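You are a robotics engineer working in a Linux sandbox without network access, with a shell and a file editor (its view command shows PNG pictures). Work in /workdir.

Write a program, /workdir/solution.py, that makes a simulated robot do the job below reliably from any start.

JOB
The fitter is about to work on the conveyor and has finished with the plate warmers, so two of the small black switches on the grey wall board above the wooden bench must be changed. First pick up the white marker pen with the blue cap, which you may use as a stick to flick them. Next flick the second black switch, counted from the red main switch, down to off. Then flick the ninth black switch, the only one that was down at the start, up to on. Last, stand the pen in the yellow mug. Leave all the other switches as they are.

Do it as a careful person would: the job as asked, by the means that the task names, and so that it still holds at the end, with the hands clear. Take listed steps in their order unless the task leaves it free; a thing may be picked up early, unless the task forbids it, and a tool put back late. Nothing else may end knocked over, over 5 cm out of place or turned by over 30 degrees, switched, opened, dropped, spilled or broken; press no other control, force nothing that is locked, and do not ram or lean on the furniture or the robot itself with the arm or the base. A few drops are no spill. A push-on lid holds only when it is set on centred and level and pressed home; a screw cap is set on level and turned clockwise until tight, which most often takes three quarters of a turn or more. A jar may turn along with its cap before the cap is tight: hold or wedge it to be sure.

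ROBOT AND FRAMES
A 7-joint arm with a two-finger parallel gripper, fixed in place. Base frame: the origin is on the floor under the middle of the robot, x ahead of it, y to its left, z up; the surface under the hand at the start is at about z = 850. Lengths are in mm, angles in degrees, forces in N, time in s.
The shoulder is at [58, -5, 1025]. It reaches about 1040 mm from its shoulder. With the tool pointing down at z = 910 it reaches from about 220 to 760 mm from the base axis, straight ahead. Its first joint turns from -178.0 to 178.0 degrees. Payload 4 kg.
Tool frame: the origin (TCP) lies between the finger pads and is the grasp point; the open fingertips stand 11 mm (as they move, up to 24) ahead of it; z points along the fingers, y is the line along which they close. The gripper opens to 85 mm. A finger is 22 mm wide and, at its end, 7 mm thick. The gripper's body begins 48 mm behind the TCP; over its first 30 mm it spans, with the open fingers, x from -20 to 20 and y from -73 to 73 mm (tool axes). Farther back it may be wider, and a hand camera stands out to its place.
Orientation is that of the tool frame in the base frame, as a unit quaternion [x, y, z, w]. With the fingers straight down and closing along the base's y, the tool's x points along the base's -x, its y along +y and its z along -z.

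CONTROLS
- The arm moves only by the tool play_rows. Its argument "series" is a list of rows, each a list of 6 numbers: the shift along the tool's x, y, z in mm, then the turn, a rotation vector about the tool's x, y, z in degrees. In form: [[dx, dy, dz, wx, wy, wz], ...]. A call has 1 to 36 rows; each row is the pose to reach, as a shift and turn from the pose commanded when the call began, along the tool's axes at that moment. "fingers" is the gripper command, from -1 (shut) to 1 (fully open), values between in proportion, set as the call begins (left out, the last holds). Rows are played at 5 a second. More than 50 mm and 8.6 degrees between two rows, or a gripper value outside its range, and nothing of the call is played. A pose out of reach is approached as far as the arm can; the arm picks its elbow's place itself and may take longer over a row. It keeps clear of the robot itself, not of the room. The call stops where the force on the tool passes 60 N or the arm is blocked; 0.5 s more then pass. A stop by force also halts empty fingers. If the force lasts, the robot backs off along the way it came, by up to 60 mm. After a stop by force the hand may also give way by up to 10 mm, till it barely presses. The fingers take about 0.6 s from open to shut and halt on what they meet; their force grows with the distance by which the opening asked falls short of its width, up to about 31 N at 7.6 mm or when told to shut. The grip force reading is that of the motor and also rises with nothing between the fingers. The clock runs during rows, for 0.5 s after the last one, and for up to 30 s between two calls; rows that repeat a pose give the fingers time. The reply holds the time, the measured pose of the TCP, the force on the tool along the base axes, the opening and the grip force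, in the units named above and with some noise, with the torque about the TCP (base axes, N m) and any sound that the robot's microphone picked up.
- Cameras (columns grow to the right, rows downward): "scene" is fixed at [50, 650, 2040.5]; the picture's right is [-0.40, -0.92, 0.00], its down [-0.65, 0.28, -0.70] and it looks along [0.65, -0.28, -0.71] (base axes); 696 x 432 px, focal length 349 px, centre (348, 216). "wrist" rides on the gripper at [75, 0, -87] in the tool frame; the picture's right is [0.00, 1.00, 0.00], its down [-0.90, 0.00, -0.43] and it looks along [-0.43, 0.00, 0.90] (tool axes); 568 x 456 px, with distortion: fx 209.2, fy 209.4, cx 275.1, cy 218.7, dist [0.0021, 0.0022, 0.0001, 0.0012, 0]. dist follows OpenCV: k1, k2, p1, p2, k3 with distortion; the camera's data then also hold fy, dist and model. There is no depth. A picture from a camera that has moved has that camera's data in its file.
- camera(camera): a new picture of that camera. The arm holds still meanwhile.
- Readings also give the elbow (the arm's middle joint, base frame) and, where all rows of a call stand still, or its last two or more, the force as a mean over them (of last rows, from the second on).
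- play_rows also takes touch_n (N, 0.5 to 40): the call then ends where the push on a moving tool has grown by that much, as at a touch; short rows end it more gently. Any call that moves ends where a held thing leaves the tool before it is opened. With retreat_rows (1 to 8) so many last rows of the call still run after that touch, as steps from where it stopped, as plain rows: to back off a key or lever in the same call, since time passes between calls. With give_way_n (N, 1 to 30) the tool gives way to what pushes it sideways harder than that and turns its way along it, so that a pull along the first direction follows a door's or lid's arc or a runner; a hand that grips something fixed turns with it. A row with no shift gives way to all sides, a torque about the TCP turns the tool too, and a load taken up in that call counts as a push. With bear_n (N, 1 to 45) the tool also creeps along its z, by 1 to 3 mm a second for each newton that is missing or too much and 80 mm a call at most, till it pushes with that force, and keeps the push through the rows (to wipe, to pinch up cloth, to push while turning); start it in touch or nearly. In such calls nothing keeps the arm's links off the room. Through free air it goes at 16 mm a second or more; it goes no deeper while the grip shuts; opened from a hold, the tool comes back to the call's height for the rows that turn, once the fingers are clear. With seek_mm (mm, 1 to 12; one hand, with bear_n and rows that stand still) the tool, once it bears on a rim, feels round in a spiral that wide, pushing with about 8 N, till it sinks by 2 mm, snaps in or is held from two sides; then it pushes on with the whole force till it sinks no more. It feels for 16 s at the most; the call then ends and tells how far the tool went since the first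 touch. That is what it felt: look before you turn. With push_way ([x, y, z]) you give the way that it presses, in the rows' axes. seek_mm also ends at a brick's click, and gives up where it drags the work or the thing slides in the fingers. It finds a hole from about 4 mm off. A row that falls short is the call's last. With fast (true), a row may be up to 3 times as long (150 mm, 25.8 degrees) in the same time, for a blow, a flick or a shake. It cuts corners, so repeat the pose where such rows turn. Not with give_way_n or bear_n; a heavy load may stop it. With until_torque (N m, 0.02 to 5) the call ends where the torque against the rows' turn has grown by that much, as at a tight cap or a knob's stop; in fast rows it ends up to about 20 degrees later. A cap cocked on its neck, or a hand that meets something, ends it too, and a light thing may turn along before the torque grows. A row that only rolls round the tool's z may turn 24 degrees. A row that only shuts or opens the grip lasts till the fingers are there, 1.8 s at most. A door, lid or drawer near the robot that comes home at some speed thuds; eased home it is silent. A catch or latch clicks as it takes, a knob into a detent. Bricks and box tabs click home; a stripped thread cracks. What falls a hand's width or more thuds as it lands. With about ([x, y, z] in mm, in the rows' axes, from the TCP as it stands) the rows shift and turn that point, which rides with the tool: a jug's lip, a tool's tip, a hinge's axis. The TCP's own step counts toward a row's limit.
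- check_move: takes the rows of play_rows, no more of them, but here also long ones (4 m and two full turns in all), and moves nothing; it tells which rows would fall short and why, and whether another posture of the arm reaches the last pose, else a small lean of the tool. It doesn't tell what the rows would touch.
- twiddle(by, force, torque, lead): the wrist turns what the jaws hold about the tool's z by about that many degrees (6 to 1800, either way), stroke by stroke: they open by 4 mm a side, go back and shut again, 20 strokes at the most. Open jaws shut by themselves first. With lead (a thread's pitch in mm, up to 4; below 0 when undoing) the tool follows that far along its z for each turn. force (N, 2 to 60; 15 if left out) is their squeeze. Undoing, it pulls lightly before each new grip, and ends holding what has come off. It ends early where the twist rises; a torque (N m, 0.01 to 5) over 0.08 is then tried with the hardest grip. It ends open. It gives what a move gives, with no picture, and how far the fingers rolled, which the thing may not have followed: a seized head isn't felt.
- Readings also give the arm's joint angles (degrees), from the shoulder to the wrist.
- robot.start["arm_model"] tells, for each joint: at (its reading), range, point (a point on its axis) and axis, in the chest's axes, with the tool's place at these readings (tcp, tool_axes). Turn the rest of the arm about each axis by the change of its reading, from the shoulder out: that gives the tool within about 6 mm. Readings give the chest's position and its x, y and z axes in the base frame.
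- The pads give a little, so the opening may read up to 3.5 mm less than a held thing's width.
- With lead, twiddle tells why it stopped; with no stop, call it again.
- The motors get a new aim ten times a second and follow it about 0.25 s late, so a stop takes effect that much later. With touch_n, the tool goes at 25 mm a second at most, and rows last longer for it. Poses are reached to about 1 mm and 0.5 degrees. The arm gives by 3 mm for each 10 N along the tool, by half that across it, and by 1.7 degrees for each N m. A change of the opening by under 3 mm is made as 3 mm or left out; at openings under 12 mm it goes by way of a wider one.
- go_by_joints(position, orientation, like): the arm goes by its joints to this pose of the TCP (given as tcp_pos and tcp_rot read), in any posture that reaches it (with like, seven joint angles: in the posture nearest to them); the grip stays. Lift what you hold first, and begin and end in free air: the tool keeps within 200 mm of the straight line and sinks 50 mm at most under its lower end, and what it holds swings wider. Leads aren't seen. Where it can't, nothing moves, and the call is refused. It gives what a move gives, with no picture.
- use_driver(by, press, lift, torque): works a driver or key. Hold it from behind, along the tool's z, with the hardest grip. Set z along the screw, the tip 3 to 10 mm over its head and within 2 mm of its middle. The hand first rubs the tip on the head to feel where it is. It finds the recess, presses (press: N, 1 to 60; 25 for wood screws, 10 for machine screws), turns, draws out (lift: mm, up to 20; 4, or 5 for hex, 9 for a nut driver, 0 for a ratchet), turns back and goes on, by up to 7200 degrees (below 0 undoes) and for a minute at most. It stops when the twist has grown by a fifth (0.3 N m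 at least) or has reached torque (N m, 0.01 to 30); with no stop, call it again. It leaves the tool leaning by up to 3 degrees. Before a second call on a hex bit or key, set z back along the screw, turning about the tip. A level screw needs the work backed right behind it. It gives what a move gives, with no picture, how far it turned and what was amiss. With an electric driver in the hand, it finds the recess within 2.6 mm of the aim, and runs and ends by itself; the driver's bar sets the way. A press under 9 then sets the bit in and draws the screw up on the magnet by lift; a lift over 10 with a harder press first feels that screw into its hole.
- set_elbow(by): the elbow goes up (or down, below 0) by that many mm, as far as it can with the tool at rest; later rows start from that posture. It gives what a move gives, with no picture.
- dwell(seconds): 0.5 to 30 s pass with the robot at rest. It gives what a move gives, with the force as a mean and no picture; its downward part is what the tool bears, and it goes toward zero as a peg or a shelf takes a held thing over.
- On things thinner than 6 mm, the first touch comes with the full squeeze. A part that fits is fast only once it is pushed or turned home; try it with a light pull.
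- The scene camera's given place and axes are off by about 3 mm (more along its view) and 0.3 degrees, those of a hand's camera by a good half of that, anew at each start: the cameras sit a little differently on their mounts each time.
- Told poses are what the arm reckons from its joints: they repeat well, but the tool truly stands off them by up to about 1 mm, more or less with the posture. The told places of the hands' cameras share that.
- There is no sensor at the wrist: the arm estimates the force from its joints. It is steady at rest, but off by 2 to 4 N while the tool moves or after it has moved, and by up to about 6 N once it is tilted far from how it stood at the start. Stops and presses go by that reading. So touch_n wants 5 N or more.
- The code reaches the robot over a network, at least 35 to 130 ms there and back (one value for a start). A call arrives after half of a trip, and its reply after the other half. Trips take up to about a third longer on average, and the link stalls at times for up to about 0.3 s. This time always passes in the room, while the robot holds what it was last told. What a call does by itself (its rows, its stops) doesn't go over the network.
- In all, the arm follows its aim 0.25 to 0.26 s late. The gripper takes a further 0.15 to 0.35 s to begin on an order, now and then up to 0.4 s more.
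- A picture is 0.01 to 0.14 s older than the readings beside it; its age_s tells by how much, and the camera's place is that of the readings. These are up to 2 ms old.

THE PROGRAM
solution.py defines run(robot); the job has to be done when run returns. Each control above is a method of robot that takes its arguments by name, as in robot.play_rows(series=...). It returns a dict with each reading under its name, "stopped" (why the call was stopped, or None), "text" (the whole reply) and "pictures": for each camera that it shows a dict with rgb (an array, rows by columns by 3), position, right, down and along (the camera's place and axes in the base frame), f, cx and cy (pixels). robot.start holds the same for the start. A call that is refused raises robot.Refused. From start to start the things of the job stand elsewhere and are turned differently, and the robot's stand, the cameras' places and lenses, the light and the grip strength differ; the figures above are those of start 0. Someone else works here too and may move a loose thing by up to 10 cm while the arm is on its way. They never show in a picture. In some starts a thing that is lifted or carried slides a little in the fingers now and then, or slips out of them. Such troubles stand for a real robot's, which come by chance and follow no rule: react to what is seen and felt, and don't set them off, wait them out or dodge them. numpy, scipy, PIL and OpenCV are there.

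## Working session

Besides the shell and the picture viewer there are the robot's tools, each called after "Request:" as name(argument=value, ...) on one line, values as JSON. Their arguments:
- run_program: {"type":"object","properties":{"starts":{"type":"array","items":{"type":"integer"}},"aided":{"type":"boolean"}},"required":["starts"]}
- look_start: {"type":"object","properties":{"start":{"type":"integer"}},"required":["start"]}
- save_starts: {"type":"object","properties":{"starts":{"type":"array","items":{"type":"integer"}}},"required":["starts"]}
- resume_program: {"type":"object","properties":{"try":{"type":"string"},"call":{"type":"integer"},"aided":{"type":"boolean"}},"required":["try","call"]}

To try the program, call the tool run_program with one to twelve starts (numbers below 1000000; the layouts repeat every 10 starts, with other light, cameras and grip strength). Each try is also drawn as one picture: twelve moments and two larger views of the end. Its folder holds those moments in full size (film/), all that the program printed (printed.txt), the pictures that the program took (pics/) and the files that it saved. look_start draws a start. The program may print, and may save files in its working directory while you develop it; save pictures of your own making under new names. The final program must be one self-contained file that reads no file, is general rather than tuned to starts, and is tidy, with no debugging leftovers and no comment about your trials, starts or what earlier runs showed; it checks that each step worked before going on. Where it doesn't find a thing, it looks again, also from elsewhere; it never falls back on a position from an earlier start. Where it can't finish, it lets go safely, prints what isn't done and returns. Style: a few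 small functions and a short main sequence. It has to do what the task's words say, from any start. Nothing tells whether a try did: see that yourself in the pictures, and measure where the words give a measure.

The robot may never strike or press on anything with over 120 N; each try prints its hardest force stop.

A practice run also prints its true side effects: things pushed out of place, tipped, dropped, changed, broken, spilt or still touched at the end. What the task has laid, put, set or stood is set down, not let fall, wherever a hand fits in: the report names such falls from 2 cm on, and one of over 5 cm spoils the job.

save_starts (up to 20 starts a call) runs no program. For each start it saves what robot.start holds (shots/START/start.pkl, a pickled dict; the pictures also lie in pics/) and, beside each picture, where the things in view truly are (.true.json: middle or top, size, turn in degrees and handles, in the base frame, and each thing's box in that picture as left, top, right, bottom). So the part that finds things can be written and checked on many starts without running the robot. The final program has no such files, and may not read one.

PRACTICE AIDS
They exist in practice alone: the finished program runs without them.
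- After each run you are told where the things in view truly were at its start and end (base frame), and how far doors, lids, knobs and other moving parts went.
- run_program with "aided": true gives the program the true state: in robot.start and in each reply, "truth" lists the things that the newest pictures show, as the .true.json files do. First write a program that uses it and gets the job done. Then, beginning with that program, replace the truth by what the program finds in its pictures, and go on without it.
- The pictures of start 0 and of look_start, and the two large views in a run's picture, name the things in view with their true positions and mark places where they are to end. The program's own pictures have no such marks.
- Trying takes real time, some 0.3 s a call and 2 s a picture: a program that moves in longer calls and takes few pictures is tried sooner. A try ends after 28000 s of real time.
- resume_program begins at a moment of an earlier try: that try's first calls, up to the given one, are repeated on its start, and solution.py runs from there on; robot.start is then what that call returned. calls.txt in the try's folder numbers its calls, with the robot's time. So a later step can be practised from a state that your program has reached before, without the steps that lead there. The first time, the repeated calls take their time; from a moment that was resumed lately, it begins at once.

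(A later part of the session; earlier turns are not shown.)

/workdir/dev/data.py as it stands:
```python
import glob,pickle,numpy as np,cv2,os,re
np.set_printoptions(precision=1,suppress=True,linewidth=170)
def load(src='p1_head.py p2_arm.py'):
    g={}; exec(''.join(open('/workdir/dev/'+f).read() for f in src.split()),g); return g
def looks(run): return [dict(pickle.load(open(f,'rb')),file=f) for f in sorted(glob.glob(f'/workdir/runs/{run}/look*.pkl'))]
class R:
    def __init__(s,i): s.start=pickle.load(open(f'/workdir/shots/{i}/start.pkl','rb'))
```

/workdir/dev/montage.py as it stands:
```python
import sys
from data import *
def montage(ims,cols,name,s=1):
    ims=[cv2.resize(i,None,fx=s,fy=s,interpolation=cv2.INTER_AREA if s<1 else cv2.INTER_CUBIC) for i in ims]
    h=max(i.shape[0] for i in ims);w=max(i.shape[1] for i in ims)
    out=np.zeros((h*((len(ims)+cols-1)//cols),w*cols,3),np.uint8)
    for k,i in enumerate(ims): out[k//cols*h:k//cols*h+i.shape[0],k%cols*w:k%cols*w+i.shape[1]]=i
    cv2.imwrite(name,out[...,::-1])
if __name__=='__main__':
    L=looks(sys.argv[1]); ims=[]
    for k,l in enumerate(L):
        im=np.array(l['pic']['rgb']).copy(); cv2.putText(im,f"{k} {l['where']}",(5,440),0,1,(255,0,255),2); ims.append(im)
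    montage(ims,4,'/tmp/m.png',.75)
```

```bash
cd /workdir/dev && sed -n 28,50p ../runs/021_start2016/calls.txt | tr '\n' ';'; python - <<'EOF'
from montage import *
L=looks('021_start2016'); print([(k,l['where']) for k,l in enumerate(L)][:12])
from PIL import Image
a=np.array(L[7]['pic']['rgb'])[0:200,330:568]; b=np.array(Image.open('../runs/020_start2016/pics/046_wrist.png').convert('RGB'))[0:200,330:568]
montage([a,b],2,'/tmp/m.png',3)
EOF
ls ../runs/012_start9 | head -30 | tr '\n' ' '; cat ../runs/012_start9/printed.txt | head; ls ../runs/013_start9 ../runs/016_start19 | tr '\n' ' '; tail -30 ../runs/016_start19/solution.py
```

```text
28 45.2 s play_rows;29 47.6 s play_rows;30 49.1 s play_rows;31 49.2 s camera;32 52.8 s go_by_joints;33 54.1 s go_by_joints;34 56.5 s play_rows;35 59.2 s go_by_joints;36 61.9 s go_by_joints;37 62.7 s play_rows;38 62.8 s camera;39 65.5 s go_by_joints;40 66.8 s go_by_joints;41 68.1 s go_by_joints;42 68.9 s play_rows;43 69.0 s camera;44 76.2 s play_rows;45 78.5 s go_by_joints;46 79.8 s go_by_joints;47 81.2 s go_by_joints;48 82.0 s play_rows;49 82.0 s camera;50 84.6 s go_by_joints;[(0, 'survey_board'), (1, 'search'), (2, 'search'), (3, 'look_into_mug'), (4, 'reach_pen'), (5, 'pick_pen'), (6, 'pick_pen'), (7, 'search'), (8, 'look_into_mug'), (9, 'search'), (10, 'look_into_mug'), (11, 'search')]
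calls.txt film film.png look00.pkl look01.pkl look02.pkl look03.pkl look04.pkl look05.pkl look06.pkl look07.pkl look08.pkl look09.pkl look10.pkl look11.pkl look12.pkl look13.pkl look14.pkl look15.pkl look16.pkl look17.pkl look18.pkl look19.pkl look20.pkl look21.pkl look22.pkl look23.pkl look24.pkl look25.pkl look26.pkl  STOP 35.7 stopped in row 7: the force on the tool changed by as much a [368.8, -196.5, 874.4] [0.1, 0.5, 2.1]
 lower -2.8 True
 STOP 46.5 the held thing left the tool; the commanded pose is now the  [468.9, -329.1, 1217.8] [-3.3, 1.7, 2.5]
Trouble: the pen slipped out of the fingers.
Trouble: the pen is not to be seen on the bench.
Trouble: the pen is not to be seen on the bench.
Trouble: the pen is not to be seen on the bench.
Trouble: the pen is not to be seen on the bench.
Trouble: the pen is not to be seen on the bench.
Trouble: the pen is not to be seen on the bench.
../runs/013_start9: calls.txt film film.png pics printed.txt solution.py  ../runs/016_start19: calls.txt film film.png pics printed.txt solution.py def rebuild(robot):
    small, L, room = pickle.loads(base64.b64decode("gASVLzcAAAAAAAB9lCiMCWFybV9tb2RlbJR9lCiMAmF0lF2UKEfABj1wo9cKPUe/lHrhR64Ue0dAAuFHrhR64UdAVtcKPXCj10e/hHrhR64Ue0dAVjFHrhR64UfAZdx64UeuFGWMBXJhbmdllF2UKF2UKEfAZeAAAAAAAEdAZeAAAAAAAGVdlChHwF+AAAAAAABHQF+AAAAAAABlXZQoR8Bl4AAAAAAAR0Bl4AAAAAAAZV2UKEdAAAAAAAAAAEdAYiAAAAAAAGVdlChHwGXgAAAAAABHQGXgAAAAAABlXZQoR8BdQAAAAAAAR0BdQAAAAAAAZV2UKEfAZeAAAAAAAEdAZeAAAAAAAGVljAVwb2ludJRdlChdlChHQE4AAAAAAABHAAAAAAAAAABHwGAMzMzMzM1lXZQoR0BN2ZmZmZmaR8AVmZmZmZmaRwAAAAAAAAAAZV2UKEdATbMzMzMzM0fAJ2ZmZmZmZkdAakzMzMzMzWVdlChHQE3zMzMzMzNHwBWZmZmZmZpHQHpMzMzMzM1lXZQoR0BwwAAAAAAAR8AxszMzMzMzR0B5/mZmZmZmZV2UKEdAd1gAAAAAAEfAOwAAAAAAAEdAedZmZmZmZmVdlChHQHdTMzMzMzNHwDrMzMzMzM1HQG7AAAAAAABlZYwEYXhpc5RdlChdlChHAAAAAAAAAABHAAAAAAAAAABHP/AAAAAAAABlXZQoRz+o1P3ztkWiRz/v9itq59VnRwAAAAAAAAAAZV2UKEc/M6kqMFUyYUcAAAAAAAAAAEe/8AAAAAAAAGVdlChHP7bwBo24usdHP+/fO2RaHKxHAAAAAAAAAABlXZQoR7/v3MY/FBIGRz+26XjU/fO2Rz+X9itq59VnZV2UKEc/tvAGjbi6x0c/7987ZFocrEc/Kjbi6xxDLWVdlChHP119v0h/y5JHvzOpKjBVMmFHP/AAAAAAAABlZYwGc2xpZGVzlF2UKImJiYmJiYlljAN0Y3CUXZQoR0B3TmZmZmZmR8A6szMzMzMzR0BZ+ZmZmZmaZYwJdG9vbF9heGVzlF2UKF2UKEe/8AAAAAAAAEc/Q6kqMFUyYUc/XX2/SH/LkmVdlChHP0OpKjBVMmFHP/AAAAAAAABHPzOpKjBVMmFlXZQoR79dfb9If8uSRz8zqSowVTJhR7/wAAAAAAAAZWV1jA5jaGVzdCBwb3NpdGlvbpRdlChHv7mZmZmZmZpHv7mZmZmZmZpHQJADMzMzMzNljAd0Y3BfcG9zlF2UKEdAd1AAAAA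AAEfAOoAAAAAAAEdAkaMzMzMzM2WMB3RjcF9yb3SUXZQoRwAAAAAAAAAARz/wAAAAAAAARwAAAAAAAAAAR79QYk3S8an8ZYwMam9pbnQgYW5nbGVzlF2UKEfABmZmZmZmZkcAAAAAAAAAAEdAAzMzMzMzM0dAVtmZmZmZmkcAAAAAAAAAAEdAVjMzMzMzM0fAZdzMzMzMzWWMCHBpY3R1cmVzlH2UjAV3cmlzdJR9lCiMCHBvc2l0aW9ulIwWbnVtcHkuX2NvcmUubXVsdGlhcnJheZSMDF9yZWNvbnN0cnVjdJSTlIwFbnVtcHmUjAduZGFycmF5lJOUSwCFlEMBYpSHlFKUKEsBSwOFlGg5jAVkdHlwZZSTlIwCZjiUiYiHlFKUKEsDjAE8lE5OTkr/////Sv////9LAHSUYolDGAAAAAAAqHJAzczMzMzMOsAzMzMzM/+SQJR0lGKMA3JnYpRoOGg7SwCFlGg9h5RSlChLAUs5S0dLA4eUaEKMAnUxlImIh5RSlChLA4wBfJROTk5K/////0r/////SwB0lGKJQm0vAABgSzZqUjthTDhYRTJVQjBLOywzKR5TTktNTlNQUllUV147Oj4mHxkuJR0+MiZHOCtNPi5NPCxOPjEnMUOxvNWsuNCxvdetuNGrt9C0v9m1wNkTFRkXGBsWFhkVFRcTExYTExUTExcdHiIwMjhDRk9LT1dPU1xTWWJWWmVcYWtgZXBjaHRma3Zpbnpsc39vdYNvdYJyeYVyd4V0eYZ0eYbX4/7Z5f/V4fzY4/7O2vSgqcHf7P7h7v3q9v/k8P/m8f7k7//m8//n9P/i7//q9v/n9P/j8P9dRzNgSTRqUzxhSzZXRDFRPi5OPC0+MSUtIxtJS1BKS1FGSU1PUVhDQUMuJRw/MiZMPS1VRDJTQTBZSTwzP1aao72grMauutSyvde2wdq3w9saHCIXGRsYGRwWFxoWFxkYGRwjJSk1Nz1DRk5JTVVNUFlRVF5UWWJXXGZfY25gZXFkaXRobXlqb3tvc4FwdYJyeIVzeodzeYZzeIZ1fIvP3PfN2fXW4v3K1e/P2/bO2/bl8P/g6/3o9P/n8//e6f/e6v7p9f7e6v7p9P/d6f3k8P+sts1pUTliSjVfSDRpUTpgSzVVQTBPPSxMPC1CNScxKCBTVVpTVV9QUFdNTlNOTVIwJh1FOCpYRjReSjZdSTVjUUWQmLCircefqcOsuNGtuNKtt9AsLzgZGh0aGx8bHCAeHyMmKSw6PENCRk1HSlNKTVZOUlxRVV9VWmRaXmleY21iZ3NnbHhpbnttcn5vdYFxd4VzeYZzeod0eYdzeYestMnW4v3X4/7W4frW4v/P2/fT3/yUnbLk8P/d6f7k7//W4vzc5/3h7P3d6v3p9v/a5v/AyuPW4f1lTTdsUztiSzZbRjFlTzhfSTZRPy5MOy1MPC1GOCs8NC9TVVtQUllTVV5XWFw+OTY/MiZYRjRmUDpwVz5uVT10ZFumscyqtM2hrMWZoryao7tKUFsbHCAfICQhIiYlJyw2OT9BRUxDRk9IS1RLTldPU1xSVmBXW2VcYGpgZXBkaXVnbXlqcHttcn9xd4NxeIR0eod1e4h1e4d0eYfS3ffW4/7O2fTT3/vU4P3Q3PjR3PnS3fnj7/3j7v7m8v/k8P/b5v/a5v/l8f/j7v/a5v7V4f7U3/teSTVkTTZrUztgSjRXQzBgSzZcSDRPPi5KOi1MPCxHOSs4LCEpIhtQTk5pam4oHhQ5LSFaRzRsVj18YUR+Y0Z6XkN/bGOYoryVnrWRmrCSmbBobn0dHiEfICQjJCgtLzQ7PUQ+QUhBREtDR05HS1NLTlZOUlpTV19WWmNbXmldYWxgZG9kaHNnbHZqb3trcXxvdIBtc35scX1scX7Z5f/L1+/T3vrV4f3P2/jU4P3X4//V4P6vutLk8P/j7v/b5//X4v7W4f3h7P7Z5f/b6P7V4f3O2vVeSDRaRjJfSTRkTTdcRjJTQC5bRzNZRzRQPzBNPS1NPS1KOyxAMyY2KyEuJRsxKB5AMyZbSDRwVz6CZUiNbk6NbU2IaUyOfXeKk6eIkKOEjJ56gpMSFBkUFRgVFhkVFxoYGh4aGyAcHiIcHyMfICYhIyghIykjJSskJiwkJy0mKS8mKC8nKTAoKzIpLDIqLDMpKzMqLTSCiZjU3/rF0OnR3PjS3frQ3PfX4v/T4PzP2/fT3vzH0eva5fzg7f/W4v3f7P+/yt/V4v7c6f/X5P/Z5f/T3/xfSTRbRTFYQzBbRjJhSzZaRjNPPSxYRTNcSTdSQDBNPC1OPS1LOy1KOyxIOStIOixQPy5cRzRyWT6GaUqVdFGZd1SZd1SScFGXhoF6gZNSWGZ0eoxnbHwoKi8eHiEWFhgaGx4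MDA0ODhEQEhUVFhsZGyBYXWdhZnFiZ3JjaXTP2vLa5v/e6v/c6P/f6//c6f+msMbW4PrX4/23wtrS3vrL1/LQ2/fY4//P2/fJ1vPI1fDU4f3N2fbN2PHc6f3Z5v6krcXU4PzY5P7V4v3Z5f/X4/7U3/xjSzVcRzNZQzBWQzBYQzFeSTZbRjNRPi5YRTNdSTdUQTFNPC1PPS1RPy9RQDFUQjFcSDRpUTlzWD6JaUmVdFCkgFumg16ceVWZdVSHeXRnbHphZnNRVGAoKi4aGh0WFxgTExYXGBsNDhAREhUWFxtBRUxVWmRHTFVgZnFjaXbT3vfg6//e6f7f6v/g6//g6//a5v7X4vuzvtbS3ffP2vbQ3PfL1/LR3PjK1/LM2PTL1/PK1vHJ1PGzvdbg6/+1wNnS3frW4v/W4v7W4v/a5//b5//Q3PhtUztgSTRZRDBWQjBVQjFWQjFfSjZeSDRVQTFWQzFcSTZSQS9MPCxUQjFZRjNeSTVqUjt0Wj58X0KAYkSVc1Cjf1mshl+og1yifluffFtxZmNER1E5O0MoKS4aGx0YGBsRERQYGBsSExcXGRw6PENLT1lWWmRcYGtiZ3Nla3nf6v/e6v7j7v/h7f/a5f7i7v/d6f+WoLTK1vHO2vTL1/PR3vjL1/LT3vrO2vXO2fXL1/PL1/PM2fXT3/zL1vHR3PnQ2/fK1fHO2vbT4P3T3/3Y5f/U4PxsVDppUTtfSTRXRDJVQzFWQzJXQzFiTThgSzZXQzJVQjBdSjdTQTBQPi5YRDFmTzl2XEGDZUaEZUaKaEiKaUmge1WrhVywimGrhV+hflyjf15MQj83OUArLTIbGh0ZGRsWFhgTFBUgIiY0NjxCRU1HS1RGSlJeY25iZ3LQ2/Dn8v/i7v7f6//d6f7j8P/g6/+5xdvW4fzL1u7R3PjK1vHR3PnJ1vHQ3PjK1vLL1/LF0ezL1/LE0OrR3Picpr3N2fTJ1fDM2fXV4f/W4//X5P/Y5P/Q3fpsVDtpUjtnUDlfSTVYQzJXRDNaRjRbRjNiTTlgTDlWQzFSPy5bSDZXQzFWQi9nUTp+YkSMbEyQb02QbkyQbUuQbUuogluxi2G0jmeqhV+ffFukgF09OTguMDYhIicaGhwaGh0XFxkHBwoUFhgZGx5GSlFbYGpiZ3KnsMPb5v7X4v3i7v/h7f/d6f/k7/+4w9nU4Pra5v/R3PbO2/bM2PPL1/PQ3fnO2fXL2PLI0+/AzOamscrP2/fO2vXU4PzL2PTM2ffT4f3P3PrX5f/S4PvR3fvH0+9jTDdpUTppUTpnUDljTDdbRjNbRjVcSDVcRzRfSjVgSzdVQzFRPi5jTThiTDZkTTd/YkWSck+YdlKad1OWc1CUcU6Wc1Cth1+2j2iyjWWphF+deVemgF4yMDIpKzEfISUdHSAjIycoKS42OT9JTVVUWmNbYGvGzdvN2fLb5/3b5v7i7v7l8f/l8f+3wdjY5P7T3/rS3vnM2PKSnLPP2/fR3fnS3vvI1fHF0u7I0+6SnbTE0OvP2/fP2/jP2/iPmLDF0+/N2fbN2vbR3vzV4v/N2faeqcNdRzNhSTNmTTdqUjtpUTpmTjheSTZbRzVcSDVdSDRcRzNfSjZWQjBXQzBwWD55XkN3Wj+Lakqad1OhfFaifliceFWXc1CadlSvimK0jWSxi2Wpg12bd1ashmQcGBglJywiIyctMDQ2Oj9AREpLT1hUWGJ/h5fDz+eao7nM2PDZ5f7i7//c6P6st9DV4vzX5P7U3/zN2vXU4v3P2/bL1/LO2fbG0/DI1fHG0u6uutPDzurH0u7R3PnL1vLJ1PDP2vbP2/jV4f3S3/zW4v/N2vfEz+zEz+tWQjBcRTJiSTJnTTduVT1rUzxoUDphSzhaRjRZRTNaRTNaRjNiTDZgSTNlTjeCZUiIaEqBYkWTcE2lgFmpg1qoglydeVaZdFGad1KyjGO0j2exi2Kkflmde1q0kW46PEI3OkI+QUpJTVhSWGRZX26CipvDz+bU4PnN2PG9yODM2PLe7P+suM3V4fzL1vLM2fTU4fzM2fXQ2/fR3fmzvtbN2vfQ3frI1fLD0OrJ1fDG0+6/zOnH0+/J1fDI0+/F0u6RmrLT3/vT4P63wt3L1/TG0u6+yuVeRzNeSDNcRTFlTDVqUTpwVz9tVDxpUTlfSTVXRDJXRDJZRjNhSjVuVTxyVz1zWT6MbE2TclCJaEecd1OqhV2rhFuoglmcdlKYdFGbd1OzjGOyi2GximCkgF2gfl+1k3V7gZB2fY+AiJyYobm1wNnH0+rQ3PXV4PrM1/LU4PjS3fehq8TS3/nK1/HS3vnO3PbP3PjG1O/N2fbN2fbH1fGxvdbG0u3J1fDI1fHJ1vHJ1e/I1fDG0u/E0O3F0e3L1/PK1vH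N2faotM7Q3PnI1fDBzejBzOlKNyhXQi9jSzZdRjBpTzluVDtxVz5vVTtnTzlcRzRWQi9bRjRgSjRuVTuCZEWBYkR9X0OUc1OdelaQbU2feleshl2shl2qhFyceFWad1Wge1ezi2Kzi2KwimSkgF6hfl6zlHeLk6iUnbWptM7BzujH0uzK1vDH0+3K1vDP2/WbpLnF0OvO2vTK1fDM2PPR3fjO2/fK1vLP3PjQ3fnO3Pi2wtrK2PTK1/PE0OvAzefJ1fHF0e3L1/TAzerL1/TK1vLL2PO0vtfG0vDL1/TCz+vDzurAzOhCKiJFNCZTPixkSzZeRTBlTDVvVDlvVTpuVDxkTTdaRTJZRDFjTDZtVDt+YUSPcE+Nbk6GZ0qZdlSmglyUcVGdeVashl2shVyqhF6felideVejflq0jGWyjGSviGGjf2CjgWGwlYCrts+5xNu5xd3Ez+jG0+zG0u3O2fSbpr3I1O2Qm7DAy+bCzui/y+bI1fHN2vXK1/PL2PXH1fKbpr/R3fqWobnCz+vI1fC/y+bK1/HM2fPF0u7F0uzDz+qst9HL1/TI0+zK1vTL1vPDz+vDz+u2w+BdMSpRLSZFMiRQPCtkTDZhSDNiSTNuUjhwVjxrUjpmTzlhSzZiTDdsUzt8X0OKa0yWdlWXdlaObE6beVangl2Vc1KceVWviF+rhV2og12deFWbeFemgFu1jmSwiGCvimSif1+mhGWul4q4xNy/y+O7x9/Dz+fI0+uUn7W7yOHEz+e9yOGnssrCzee7yOLI1PDE0u3E0OzI1PCxvdfO2vbM2fTO2vbJ1fHK1/LH1PDJ1fHI1PDH1O/F0e3CzujJ1fHDz+vO2/XDz+m8yOW+yue4xeK4xOF1WFhiNzBYMitJLSRKOSlgSDNjSzVcRC9rUThsUztqUjtwV0BsUjtqUTh1WT6FZkeSclGgflqgfFmQbk+ZdlWqhWCVc1GUcU+shl2pglulgFmbd1KYdVKpg1y4kWishl+rhV+efF2ohWStm5Orts/DzubAzOScpru5xt+8yOK9yOLF0urD0Om1wdu+yuS8yeTD0OvAzenF0evK1/LF0e3G0u3I1PDF0uzD0O3J1vLCz+vK1/LI1e/Dz+rI1fDCz+vH0+/F0eywutS4xeG0wd69yua4xuOxrLWsqLNjOjVfNi9VMSpFMSNXQi5mTjhdRjBmTTduVT1zWUF5XkN4XUJ0WT97XUCLa0ubeVWkf1ige1aQb0+NbU+HblmbjoyJaUqrhl6oglukgFqbd1aZdFKsh2K1j2eqhWOohGGdfF2phWOOe26vutOdqL60v9i9yOK9yeLCzufK1vDJ1e+/y+bCz+q5xuK3w93AzejE0uzF0u3F0+3CzunJ1/LO2/ekrsjE0u7J1vKyvtjI1fHCz+vBzem/y+XAzOi5xOC6xuOuutW0wN61w+GptdC6vcu4u8m1tcJoQDxYMCpXMStILiRQPCtpUTpgSDJmTjdzWkF9YkaDZUmEZkh+YUSCY0WPbUqeeFKge1WVdVOSh4T7///l7f1/YkaWdFKwiWCog12iflqZdlSceFash2KvimaiflyefV6XeFyffl+YjY62wtq5xd+/zOS4xN7AzObAzee/zOa+y+Wnscqqtc++yuW9y+XE0ey7yOPF0u7BzenH1fDN2/fN2vbG0u/Cz+u+y+jI1O/I1PDL2PO8yuSzwNy0wdy0wNyVn7mirsm9yua7yeZ3QTl3QDd1PjZ0PTVtPDRlNzBdMitQLSVRPStmTzdmTjZoUDl8YESDZkmMbU6ScVKGZkiGZkaKaUeMbEvNy9L3///Hzd5fSzeQcFCYdVOYdFGuiWGogluge1ebeFaWdFOhf1yffFuSdFeTdFiRclaefV2QipGrt9GwvNa5xeC4xd++zOa/y+W7x+Gapb6Hk6u2xN7C0OvH1O/N2vXF0+7D0OzD0OvN2fbAzOetuNPH0+/BzurE0u2/zOi+y+e9y+e6yOS2w963wt+lsMy6x+O5x+O8yeV6QDZ5PzZ3PjVtPDRoOjJPKyVDJyE1HRdJNiVVQCxoUDhyWD5sUTiAY0aMbU6Tc1OVdFKBY0VwVj7i6PXv+f+cnKRqVD50WkKLa0ymglufelWWc1Cth1+og1+beVeKbE+GaEuEZ0uDZ01/ZE55X0iJakegf19VUFavu9Wxvde9yeO9yuS4xeCeqcKxvdmzv9qst9DBzuq+zOjK1vTK1/O7yOXD0euvu9W9yufD0eutudTAzOe8yeW8yeW+y+i8yua9yuafrMetudemstCJlKyvvNhudYdrNy9YLCVQLSc9JB9EKCNHKSM/Ix46LCBPPStWQS5cRTFrUjl+YUVyVjyDZEaTclCMbUx4YGA9Tsbf6fpiWlhuVz9/ZEiQcE6NbEuPbEu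kf1ikgVyXdVSohGCefVqFZ0t6XDmieTO6jDSadC5ZQRqKbDznyGKqhmVucYC1w924w96yvtmvu9WtutaxvtqwvNezwdy4xuG9y+i/y+m9yufC0Oq1wt64xeC4xOC8x+O+yuW4xOC1wt+1w+C5xeK1wt2qttOsudams8+ircqNlqxOU15RVmFPLCRRLylOLihLLCVHKSM+JSAxHxs7LiFQPi1hTDdkTDZoTzdxVjuDZUd8XkGAY0R+ZmYzSNUlObk8NVlcRzRvWD+KbE6Xd1WbelaScVCQb02mg1+qhmKQcE+RclJCMiKXcDHBlSzSpi/Imy6UcDH+3E+KbVGWdlixjGepsci1wdqwvNmos8+sudSrt9OotNCxvtqvvde6x+S+zeipttDAzerE0Oy8yeS6x+K3xeCzwNyIk6u1wt6xv9uXo72irsurt9WhrMihrMhXXGtKT1oyNT5OUl1MLihIKyVNLSdMLCdHKyY7JB8xKCc6MC1GNiheSTRxWD5xVz1uVTt0WD2EZkiGZ0iFdm9WWJFeTE9sVj1xWD9uVTt+YUWTc1GceVagfVmad1WNbEuhf1uMblE8MCSggjONbw9xVRJEMAdzXx/ZszuOcFOOcFSRclScelqxjGiqs82otNCvu9iqttKsuNWtuNSvu9ewvdqXo72uutayv9u6x+S2w9+7yOS0wd2yvtq6xuG0wNyrtdCrt9SsuNWmss+ptdKMla1NUl1KT1pLUFtJTlhFSVJRLihPLihPLypMLSc/JSEwIhw8LChCPkFaUlBdSDNpUTh1W0F9YUZxVz12W0CCZEWGaUttVD1yWUF4X0R6X0OEZ0h8X0N8YEKXdVKefFiceleQb010WkFGOCo+MR/DmhaIaRN8XhJPOgYjFQBwVw6aeVebelqWdleVc1WceVezjmqkrsmmss2otNCmss6rttGuutewu9WxvdmVoLqxv9uyvtuuu9iruNSotNCwvdiqt9KYpLy3wtyqttKmsc6hq8ZRV2VNUV1PVF9KT1pMUFtLT1s9QUlRLylPMCpGKSRBKCM4Ix5FNypKOitQRkFeSjZwWEBpUTlqUjp6X0N/ZEh0Wj9uVDx5XUJ6X0NsVD5uVj59YkaGaUqHaUl/YkR8XkGObk2SclCIa0xbRzVAMydUQBvGlxWgexF2WQpSOwQ6JgBjQwGSdkKkgF2ifluWdVaUcVCjf1u1j2uns8+otdCqttKjsMyZpL+0wdy2w9+1w96otc+qttOsu9ajr8qapL+cpsCwvNert9KxvtiHkql3f5NPU19PVF9MUVxNUVxDR1JMUFxMT1pLT1hJKyVKLCZJKiVDKSRNOy5cSjhdSTdeSTZiSzZtVT51W0FyWT9qUzt2XEJ5XkVyWUJnUDppUzxyWUBxWEFsUzx9Y0eGaUyGaUp5XUJwVjyAZEh3XUNdSjZLPC1DMxy7jhGziRKcdQ56WQdhQwF/WgOPb0WVcU6rhVygfVeZeE+VclCqhF62k3Oos9ChrcmdqcSyv9urt9OxvtqtutazwNututalsMyns86dqcGnscylr8qnssybpLxLT1tOUVxKTllITlhBRE5LT1pNUVxLTllLUFpJTVhRLylQLylIMihkTzpoUz5kTztqVEBwWUBsVDxmTzhlTTV4XUN2XEJpUjtnUDluVz9rUjpcRzRfSTVsVT5wWEFpUTt3XUR/ZEl6YEVyWD9lTjhmTjhpVD5iTTdkTznUt1HOnxzDlBSmew2MZgnlv0qRb0/BpGPKrWS/nmKrilqmh12ce1qyjWaykXSruNWms9Ctutauu9atudWrt9Olss+dqMGZo72otM+st9Kos86dp8BeZXVNUVtMUFpDRk9ESFJJTVdKT1pKTVdPU11NUVxNUVtKT1lSQDRdSjd1W0JwWEBoUTx1XURpUz1zW0J4X0R1W0FoTzlkTjhwV0BvWEBkTjhcRzRnUTplTzlbRzRaRjNoUTxwWkFrVT5pUTxwWUFrVT1hTDhTQS5ZRTNzW0GAZUmFZkeVe13v12bmz1SzkUeScU21lFvSuGTPtWPHqmKwi2CceVeZd1ieele0jWWukXyxvtqqt9Svu9entNCfq8aZo7yOmK+AiaCeqcOeqcOWn7VLT1pLUFpLT1hJTVZJTVZBRU1KTlhKTlhMUFtMUFpNUVx/i6OzxehJTFBeV1RtVj52XUN0WkFnUDluVj53XkVvVj96YER0WkBnUDpaRzRcSDVjTzpbSDZRPy9WQzFbSDVbRzVYRjRjTjlnWU1jZGstKCdjTjlSQTBGPjYnIh4pIhyBZkqKa0uTclKJakyXdlWgfVmjg1iYeUrLr2K/o12lhlOee1OuiGKUc1JbVll6cW+zjWapkYGhrciksMueqcSGkKeYoryapL+dqMOVn7deZXRRVWB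NUFpJTFZARExIS1VNUVtMUVpMUFpMT1pNUVxcZXmuweOvweOvwuSPkpqEh49kaG9gVExuWEF0W0FyWD9sVD14XkNyWT9sVT1naW5UUlNCMyZFNihFNylHOStBMyZJOStaSDVdSjcwKCJdX2gkJCYqKSxTQTBna29WU1NAQEBmW1JuVkCBZUmHakyPcFKFZkiScU+gfVSlhVOlhlCvjFmbeVOScVChfVpxW0QgHh5xdYJwX1KxjGeijYKXobuSnLWUnbaUnreSnLWQmbBNU15LUFpNUlxCRk9LT1hMUFlOUltPVV5OUlw9QElQVmWqu92swOOtwOKrv+KrvuCUl6CQkpqNkJd2eH9jZGpjU0ZxWUF1XEFtVT5wVz5wWEJua2xHPTVMOSdKOCc+LyEsIhc6LSFBMyVIOCkfHRxhYWg4OD0pKCspKStHOi5QQzZNPClcSzpqbHBbSTchGhRVRDKBZEWHZ0aKakqMa0mdeVObeVCNbEqmgl2YdlSRb040KR8gHh0wMjlyd4UlJCeuiF+ilZWVn7aOl6yPmK5NU19KTllMUFtHTFVNUVpNUVtKTVdLT1lLUFpJTldLUFqercyoutyqu96qvN6ou96rv+CtwOOsr7qZnKSXmaKRkpqJipN1d31gYmZhTz5wWUNsVT9gSzdfSzdhTjpQQTNDMiNDMyM/LyE8LyM1Kh0oIyBbW2FdXWQmJikpKCspKStENyteSDFQPShiTTg8NjE6NjNfU0dDNy1sVDqDZkiDZUiKa0yJaUudeVSad1WObk6lgFuad1MlIBwgHh4fHh5yd4Vvc38/NS+Ii5qLk6lwdoZFSFFDR1FHTFZHS1RGSVNAQ01FSVJGSVJHSlNGSlOOmrWis9SltNaktNalttmou92rveGtwOOuwuS2usSvsrynqbOgo6yYm6SUl5+KjJR1d39ZWFtcSjlhTjlhTTpSQzM3LyhQQz9RSkpAMCBCMiItJBw8PD9eXmUjIyUlJigmJikpKStQPi5mTjVdRy1VSkI2MCxPUVJkWlBEQ0JeSjdrVDx4XkN/Y0eFZ0mKa0ygflydeVaPbk+jf1hPPi4gHx8gHh4lJyt0eIY0Nz52fYxDSFJDR1FARE1BRk9FSFNFSlNDR1BESFE6PUVESFBueI2is9WlttijtNWistWjtNektdinudyqveCswOOvw+a7vsmPkJe0uMO0t8Kqrbakp7CYm6STlZ2BhItgY2loW1FgTDhYUk9eV1l5fodYUk88NCw8LyMcHB9eXWMtLTEjJCYlJSgnJylpVUJXRDhgSS9rVTc7MSc6MShCPThqV0RVST8iHRgRDgwbGRl4YEd9YkiFZ0mKa0yffVmgfVmRb02nhGAhHx4hICAeHR5dYGtydoQjJSpHS1Q5PEVAREtBRU5DR1BFSVJESFBGSlNYYHGcrcyis9Wjs9WgsNOhsdSjs9ekttmnudumuduqvN+rvuGrvuG8v8y6vsq5vMeTlJuws7ysr7mgo6uXmaKMkJeChY1jZWtDREaHh4pna3Z1dXiYmqMnJiUgICIlJyo9P0UZGRwjJCYlJSgoJypRPChtWkxgSjBoUzo7MCVqUz1IQDdoUjhZSz1oaGlNTU9KSkpmUDltVTx5XkN9YkaHaEuffFiif1qRcE8kICEgHh8eHR4PEBIbHSEfICUjJClER088QElARE1AQ0tCRk5DSVWWpcSbq8qdrs+fsNOgstSitNais9WjtNamudumt9qou9ypu92nut2mud2+ws69wc28v8u3ucSytb+QkZehpa6go6yanqeGiZFcXmJ/gYmMkpufpK9TTUkhICMhISQdHSAdHSAQEBMUFBciIiYlJShFOC1YRjlrVkNrVj9TQTB9YER2XkZPQjRxWj1NQTV/godYSjxkUkAuLi4SERI8MSaAZEiGaUyMbU+Zfmd9hZl2fpAgHyAeHR4MDA4HCAojJSkcHiIoKi8lJys6PUQ9QkuNmbWUosKVpMSYp8ibrM2gstWjtNeitNejtdejtNalt9mnutymudynud2lt9uluNvDxtK/xM+7v8q0uMOsr7mmqLGlqLF+gIUeHiIaGhwbGx7M09+UmKIbHB8dHB8cHB4eHiEdHiAdHiEcHSAcHSAiIiYkIyZeRy9mUT9tWUFwXUhjTDd/YkRtWUVaRzJ2YUZkTzt3ZE9gTz5tVzwqJyNXVVJdVEyQcVGXd1eChJB7hJl5g5ZpcoMgICEeHh8TExMkJSokJiskJiohIyYmKCwmKC11f5aTob+PnbkgIyorMDuLmbWgstagsdSgsNKitNalt9qmuNunudumt9qnud2ou9+rvOC/w86usr21uMOtsLuprLeoq7QkJCgdHSAZGRsZGRsXGBoQERMTExUWFhgcGx4dHiAeHR8dHR8dHR8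cHB0ZGx4bHB5FRklQPSplUDt5altsW0lZRS9QPi1LOylgSzN3ZFB8YUZzXUhdSzdwVzyAhYpSSkNYSz59c252f5Nxe453gJNpcoJaYW88PkYXFxgUFBYkJSokJiolJywkJislJiskJioSExcSExUSERIkJSoQEhUqKzEnKjGgsdKitNejtdijtdeitNejtdmktdmou92swOKtwuO4vMe1uMO1ucSsrrmpq7QcHSAbGx4TExUZGhwaGh0LDA4NDQ8UFBYUFBcdHSAeHyEdHB8aGhwaGRwcHB0aGx4hIiZ5Z1dTQTFhUkJ9dW9VRDVsUjg+LyFCNCVhTDR0ZFd4X0VaTEBTQCxzXESDb11TSkFqV0Szu8h2fpFxeo1lbHxbYXBQVmJDR1ESExUvMTchIygjJCgkJSkmJiwmJiwaGx8TFBcQERQJCAkZGh0mJisZGR0rLTIoKi+frs6gs9aitNiluNqluNqpu92qvd6sv+CswOK1ucS+ws64u8aws70dHiAeHiEcHB8aHB4bGx4NDhEJCQoPDxEVFBcUFRYcGx4ZGRwZGRscGxweHR8eHiFqbnSLh4lGNyxTRTpqZGJwaGZLPjJkTDZMOSdGOSxkU0BrX1g3LCJRQzZRPil3ZlmxpqJHPTFxXEa7w9GMkqJjantjaXpVWmdJTllCRk88P0cmJywlJyslJisjJSkkJSolJisXGBsTFBcSFBcJCgwJCAknJy0mKC0oKS8nKS4pKjChstOjtdioutyqvN6rvd6qu92oudyoutzCx9O+ws67v8odHiIfHyEcHCAcHR8aGh0PEBMNDhANDQ8ODxAQEBIRExUXFxkaGBodHR8eHiEfHyEeHyEdHSCDhYtLOy9PSEZ9f4hdV1R7d3ddSzmBe3xQRDlqXU9hWVcxJRtRRDhUQSl6cW63vss/MyZvXEXAx9Wlq7pnbn5dY3JTWGRMUVxGS1UmKCwmKCwlJysmKC0nKS4jJSklJioQEBIRERMQERMNDhAICAoLCgspKi8oKi8pKi8qKzAqLDKoutuou9youtymt9mkttmkttmnudvAw8+9wcwdHyIeHiIeHyEcHSAbGx4RERUPEBMICAoLDA4ODhAREhMREhQeHR4fHiEfHyEeHSAeHiAfHyIeHiFGOjZQRD1ZW2F6f4xQSUZ4X0YnJCQnJigmJicuLjBMSktqUTpPQDJbRy57eHtpbXYkIiItKCQ2OT+ts8FgaHZfZnRZX21OU2BKTlkmJyslJywnKS0mJywmJywmKCwqKzEPEBIQERMPEBIODxAKCgwLDAwRERMoKi8qKjEpKi8qLDEoKzKjtdekt9ijtdmkttmkttmercy/ws4eHyIfICMeHyIcHSAcHB8WFhkQEBMMDQ4JCQsMDQ4NDg8OEBEPERIeHiEfHyEeHiEfHyIcHB8eHiEdHSAkICBRTU1yeIVobXiJjJRdWFYfISQhIiYiIyciJCgiIyggIiUfHyIdHiIeHyMfICQeICMcHCAZGh6RlaFaYG5eZHNYX2tRV2QnKC0lJislJywnKC0mKC0mJywmKCwlJisREhQREhQRERMQERMUFRcYGhwPDw8jIygqLDEoKy8qKzAqKzEpLjWgstWgsdFhanxUWmNWWmUfHyMgIiUcHiEfHyIdHSAZGh0REhWEh48ZGhwICQoICQoICAoNDQ/Iz9okIyUfHyEfHyILDA0XGRoeHiAdHSAdHiBRUliCippGSU8YFxgaGhweHyEfHyMgICQgICQfICQfHyMdHiEcHCAaGh4aGx8cHSAZGh0XFxsWFxoYGRtOU11YXWxTWGQlJismKC0mKCwHCAklJiolJyslJyslJyofICMWFxoVFhkYGR0eISMnKSwnKS0QEBEqLDEoKS4oKzApKjAqKzEqLTNSV2FRVV9SV2FUWGIeHyQeHyIeHiIbHCAdHSESExY4O0AiJCcJCQoHBwgHBwkICQowMjfa4e41OD0dHSAdHSAeHiEdHSAeHiEeHSEeHSFcYGsqLDIYGBobGx4eHiAeHyEfISQfICQhIiYhIiUfICMdHyIcHCAaGRwZGh0YGRwXGBsWFxoUFRgTFBcUFRgoKjEmJywmJislJywmJywmKC0mKC0mJywmKC0gIiQXGBg/QkgTFBUSEhUYGRwkJiobGx8TEhUQERIpKy8pKy8qLDAqKzEpKzAtLzVNUltITlmMmrIfHyIdHiIdHiIdHSESExYQERR9gYgPDhAODg4MDA0MCw0QERPd5PHb4vB1eYIeHiAdHyEdHiAdHSAdHSAcHR8cHR8cHB4REBIYGBoaGx0fHyIeHiEgISQhISUhIiYfICMfICIcHB8ZGh0XGBsWFxoVFhgVFxkUFhgVFRgTFBcSExYQERQmJiomKCwnKC0lJywnKCsmKCwnKS4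mKCwwMDE7Pj89P0IdHiESExYWFhocHSEfICQfICQRERIVFhgoKi4pKi8pKzAqKjApKy9GTVuputujtdodHyIcHiEdHiEQEhQQEhRPUlcNDQ8PDg8ODA4ODQ8PEBF6foXX3urf5vOrsLocHB4dHCAdHR8bHSAXFxodHR8cHR8cGx4TEhQXFxkaGhwaGx4dHiEeHyIfICMgIiUhIiUdHSAbHB8YGRsXFxoXFxoWFxoUFRgVFxkTFBcTFBcSExUlJysmJysnKS0mJywmJywnKS0mKC0mJywmJyxQVFdfY2daXmJJTFEVFhcPEBIXGBsgISQeICMUFRcREhMlJyopKi8pLDErKzEpKjArLTFibH+qvd4eHiIdHSETFBYREhUREhQODxELCwwODg4NDQ4MDA0RERPk6/nd4/Hh5/XW3OgbGx4cGx8cHB8LDA4GBgceHiAcHB8dHB8XGBoXFxkXGBocHB8eHyEeHyIfICQhIiUfICQbHB8YGBsVFhgWFxoVFhgTFRcUFRgVFhkTFBYTExYQERQlJismJyomKC0eHyMDAwQmJywmKC0mKCwmKC1hZWljZ2piZmpYXWAcHiESEhUPERMVFxoaGx8ZGhwSEhQTExQpKy8oKi8qKzAqKzArLTIqLDFXW2MeHiEXGRsSEhUREhUREhQQERMKCgsKCQoMCwwRERS6wMrn7vzj6vjj6vjY3egbGx4cHB8dHSAdHSAcHB8bHB4bHB4ZGRsWFRYVFhgYGBocHB8eHyIeHyIgICMfICMfISQZGRwWFxoWFxkWFhgVFhgUFBcUFBcTExcSFBcRERQgISYiJCclJismJywlJywiIycmKCwmKCwlKCwsLzI8QERhZWliZ2tlam5YXWAVFhcODxINDhEODxISEhQTExUSExMSExQpKi8qKzArKzErLDEqKzAqKzAaGh4QEhMQERQRERQRERMQERMRERMKCAoSERMZGh7p7/7b4u/m7Prm7fvO1N4bGx4bHB4cHB8cHB8cHB4cGx4ZGRoXFhcYFxkWFhgWFxkaGx0cHSAeHiEeHyIeICIeHyIZGRwWFxoWFhgVFhkVFhgTExcUFRcSEhUREhUTFBchIichIiYiJCglJisnKS0mJywmJywmJywmJyxKTlE5PEBiZ2teY2dma3FYXGIjJSgTFRYKDA0VFhgUFRYSEhQSEhMTExQYGRwpKy8qKzApKzArLTEpKy8QEhMOEBIQERMREhQQERMQERQQERMQEhQQERPq8f7q8f/l6/jo8P2/xdDh6PYcHB4bGx4cHR8cHB8aGh0WFhgXFRcXFxkbGx4bHB8WFhkZGh0bHB8dHSEeICIfICMeHyIWFxoVFhgWFhgVFRgVFRgUFBcSExUSEhUREhUlJyojJCkhIiYgISYhIyclJysmKC0nKCwmKCwmKC1TVlk5Oz48QENhZmtnbHFpb3ZKTVMXFxkVFRcXFxkUFBYVFRYTExQSEhQSExUnKS0qKzEqLDEqKzApLDAREhUQERMQEBMREhMREhMQERMREhQREhRLTlTq8f/q8f7q8P/p8f/Y3+vo7/4ZGh0bGx4cGx4aGhwXFhgXFRcYFxkbGx4cHB4dHB8VFhkYGRsaGx4dHiEdHiEfHyIdHiAYGBsWFhoVFhgTFRcTFBcUFBcSExYSExYSExYlJyolJisjJCkiIycgIiYfIiYmJysmKCwnKC0mKCw4OzxOUlY6PUFjZ21manFobnRjaG4vMjUXFxkWFhgVFRcUFRYUFBYTExUTExUREhQpKy8pKzAqLDApKzAQERQQERQREhQRERQQERMQEBISEhQPERPs9P/q8f/r8v/q8f+jqLDm7vzo7/4aGh0bHB4ZGhwXFhgXFxgaGhwaGh0cGx4cHB8dHSAYGRwXGBoZGh0bHB4dHiEeHyMdHiEYGBwWFhkVFhgVFRgUFBcUFBcTFBcSEhUlJiolJywmJiomJyskJioiIygfISUgISUmJysmKCwlJiwxNTZbXmM4Oz48P0JnbHJma3Jqb3dtcnkXFxkUFRcVFhcUFRcTFBYUFBYSExUSExUTFBYpKzAqLDAqLDAODxAREBQPERMSEhQQERMQERMREhOmqrTs9P/h6fbr8//f5vPl7Pro8P8eHyMbGx0WFRcXFhgXFxgbGh0aGR0cHB4cHR8cGx4dHSAcHSAVFhgZGh0aGx4cHiAcHCAcHSEaGx0XFxoUFRgVFRcSFRYTFBYSExYTExYlJyolJyomJywlJiolJiskJSkiJCgfICUhIyckJSojJSkiJChAQ0ZOUlY0NzlmbHJrcHhqcXhtcnpAQ0gVFhgWFhgVFhcUFRcUFBcUFBYTExUUExUZGx0oKi4pKzCUdJRidXN1fZQojANtdWeUaDhoO0sAhZRoPYeUUpQoSwFLA4W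UaEKMAmY4lImIh5RSlChLA2hGTk5OSv////9K/////0sAdJRiiUMYtpLZl/IMe0B/qy9bxKw/wAAAAAAAgGBAlHSUYowDcGVulGg4aDtLAIWUaD2HlFKUKEsBSwRLBIaUaF6JQ4CBGMw42OTvPwAAAAAAAACAzR2BiLnTtD8WTIOxzQM+QAAAAAAAAAAAAAAAAAAA8D8AAAAAAAAAAAAAAAAAAAAAzR2BiLnTtL8AAAAAAAAAAIEYzDjY5O8//h/98pB1LEAAAAAAAAAAAAAAAAAAAAAAAAAAAAAAAAAAAAAAAADwP5R0lGKMBGhvbGSUaDaMBnNjYWxhcpSTlGhCjAJiMZSJiIeUUpQoSwNoUk5OTkr/////Sv////9LAHSUYkMBAZSGlFKUaGtoQowCZjiUiYiHlFKUKEsDaEZOTk5K/////0r/////SwB0lGJDCK/KmEU08zBAlIaUUpSGlIwFd2hpdGWUaDhoO0sAhZRoPYeUUpQoSwFLA4WUaF6JQxgUVXbVRJXtPz8/Pz8/P+8/ezJ+u9ST8T+UdJRidWg4aDtLAIWUaD2HlFKUKEsBSwRLBIaUaHWJQ4DNO39mnqDmP807f2aeoOY/AAAAAAAAAADGaZzxMaCIQM07f2aeoOa/zTt/Zp6g5j8AAAAAAAAAAOdYjjk4v2vAAAAAAAAAAAAAAAAAAAAAgAEAAAAAAPA/AAAAAAAAAAAAAAAAAAAAAAAAAAAAAAAAAAAAAAAAAAAAAAAAAADwP5R0lGKHlC4="))
    class P:
        start = small
        def __getattr__(s, n): return getattr(robot, n)
    arm = Arm(P())
    arm.room, arm.mug, arm.pen, arm.hold, arm.white = room, L['mug'], L['pen'], L['hold'], L['white']
    arm.reading = robot.play_rows(series=[[0] * 6]); arm.aim = arm.measured()
    return arm
def run(robot):
    arm = rebuild(robot); sign = 1; number = 9
    facing = unit(arm.aim[:3, 2] * [1, 1, 0])
    def at(out, rise, lean):
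        end = apply(arm.room, [-out, -number * PITCH, ROW + sign * rise])
        return arm.holding(-1, end, unit(-sign * UP - np.tan(np.radians(lean)) * facing), facing)
    def pitch(): return np.degrees(np.arcsin(arm.pen[2, 0]))
    print('facing', facing @ arm.room[:3, :3])
    arm.look(); arm.move(at(70, -36, 0))
    for out, lean in (28, 0), (31, 0), (25, 0), (34, 0), (22, 0), (28, 10), (28, -4), (19, 0):
        arm.look(); arm.move(at(out, -36, lean)); arm.look(); arm.move(at(out, -36, lean))
        p0, f0, log = pitch(), None, []
        for rise in range(-28, 0, 3):
            arm.push(at(out, rise, lean)); f = np.array(arm.reading['contact_force']) @ arm.room[:3, :3]
            f0 = f if f0 is None else f0
            e = apply(np.linalg.inv(arm.room) @ arm.measured() @ arm.pen, -PEN_HALF * X)
            keep = arm.pen; arm.look(); dp = pitch() - p0; arm.pen = keep
            log.append(f"{e[2]-ROW:.1f}/{-e[0]:.0f}/F{(f-f0)[0]:.0f},{(f-f0)[2]:.0f}/{dp:.0f}")
            if (f - f0)[2] < -11 or abs(dp) > 6: break
        print(out, lean, arm.pen[[0, 2], 3].round(), round(p0), *log)
        arm.push(at(out, -36, lean))
```

View /tmp/m.png

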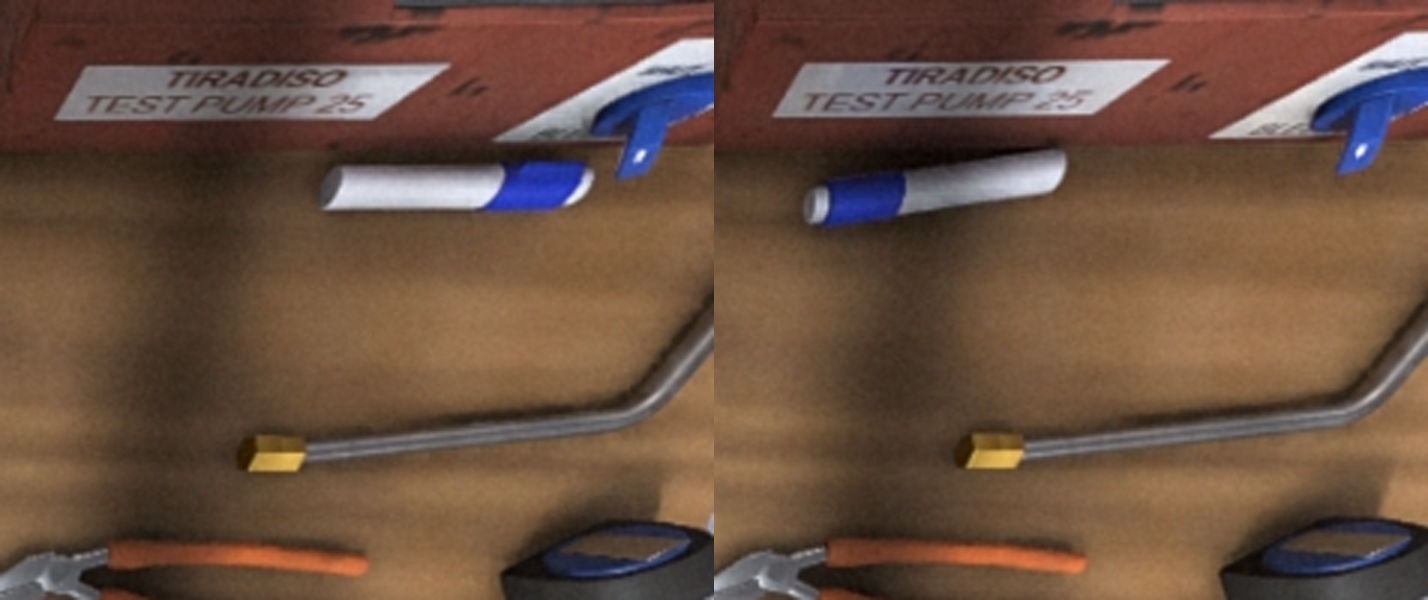

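Request:
save_starts(starts=[2016])

```text
shots/2016: start.pkl, pics/000_scene.true.json, pics/000_wrist.true.json
```

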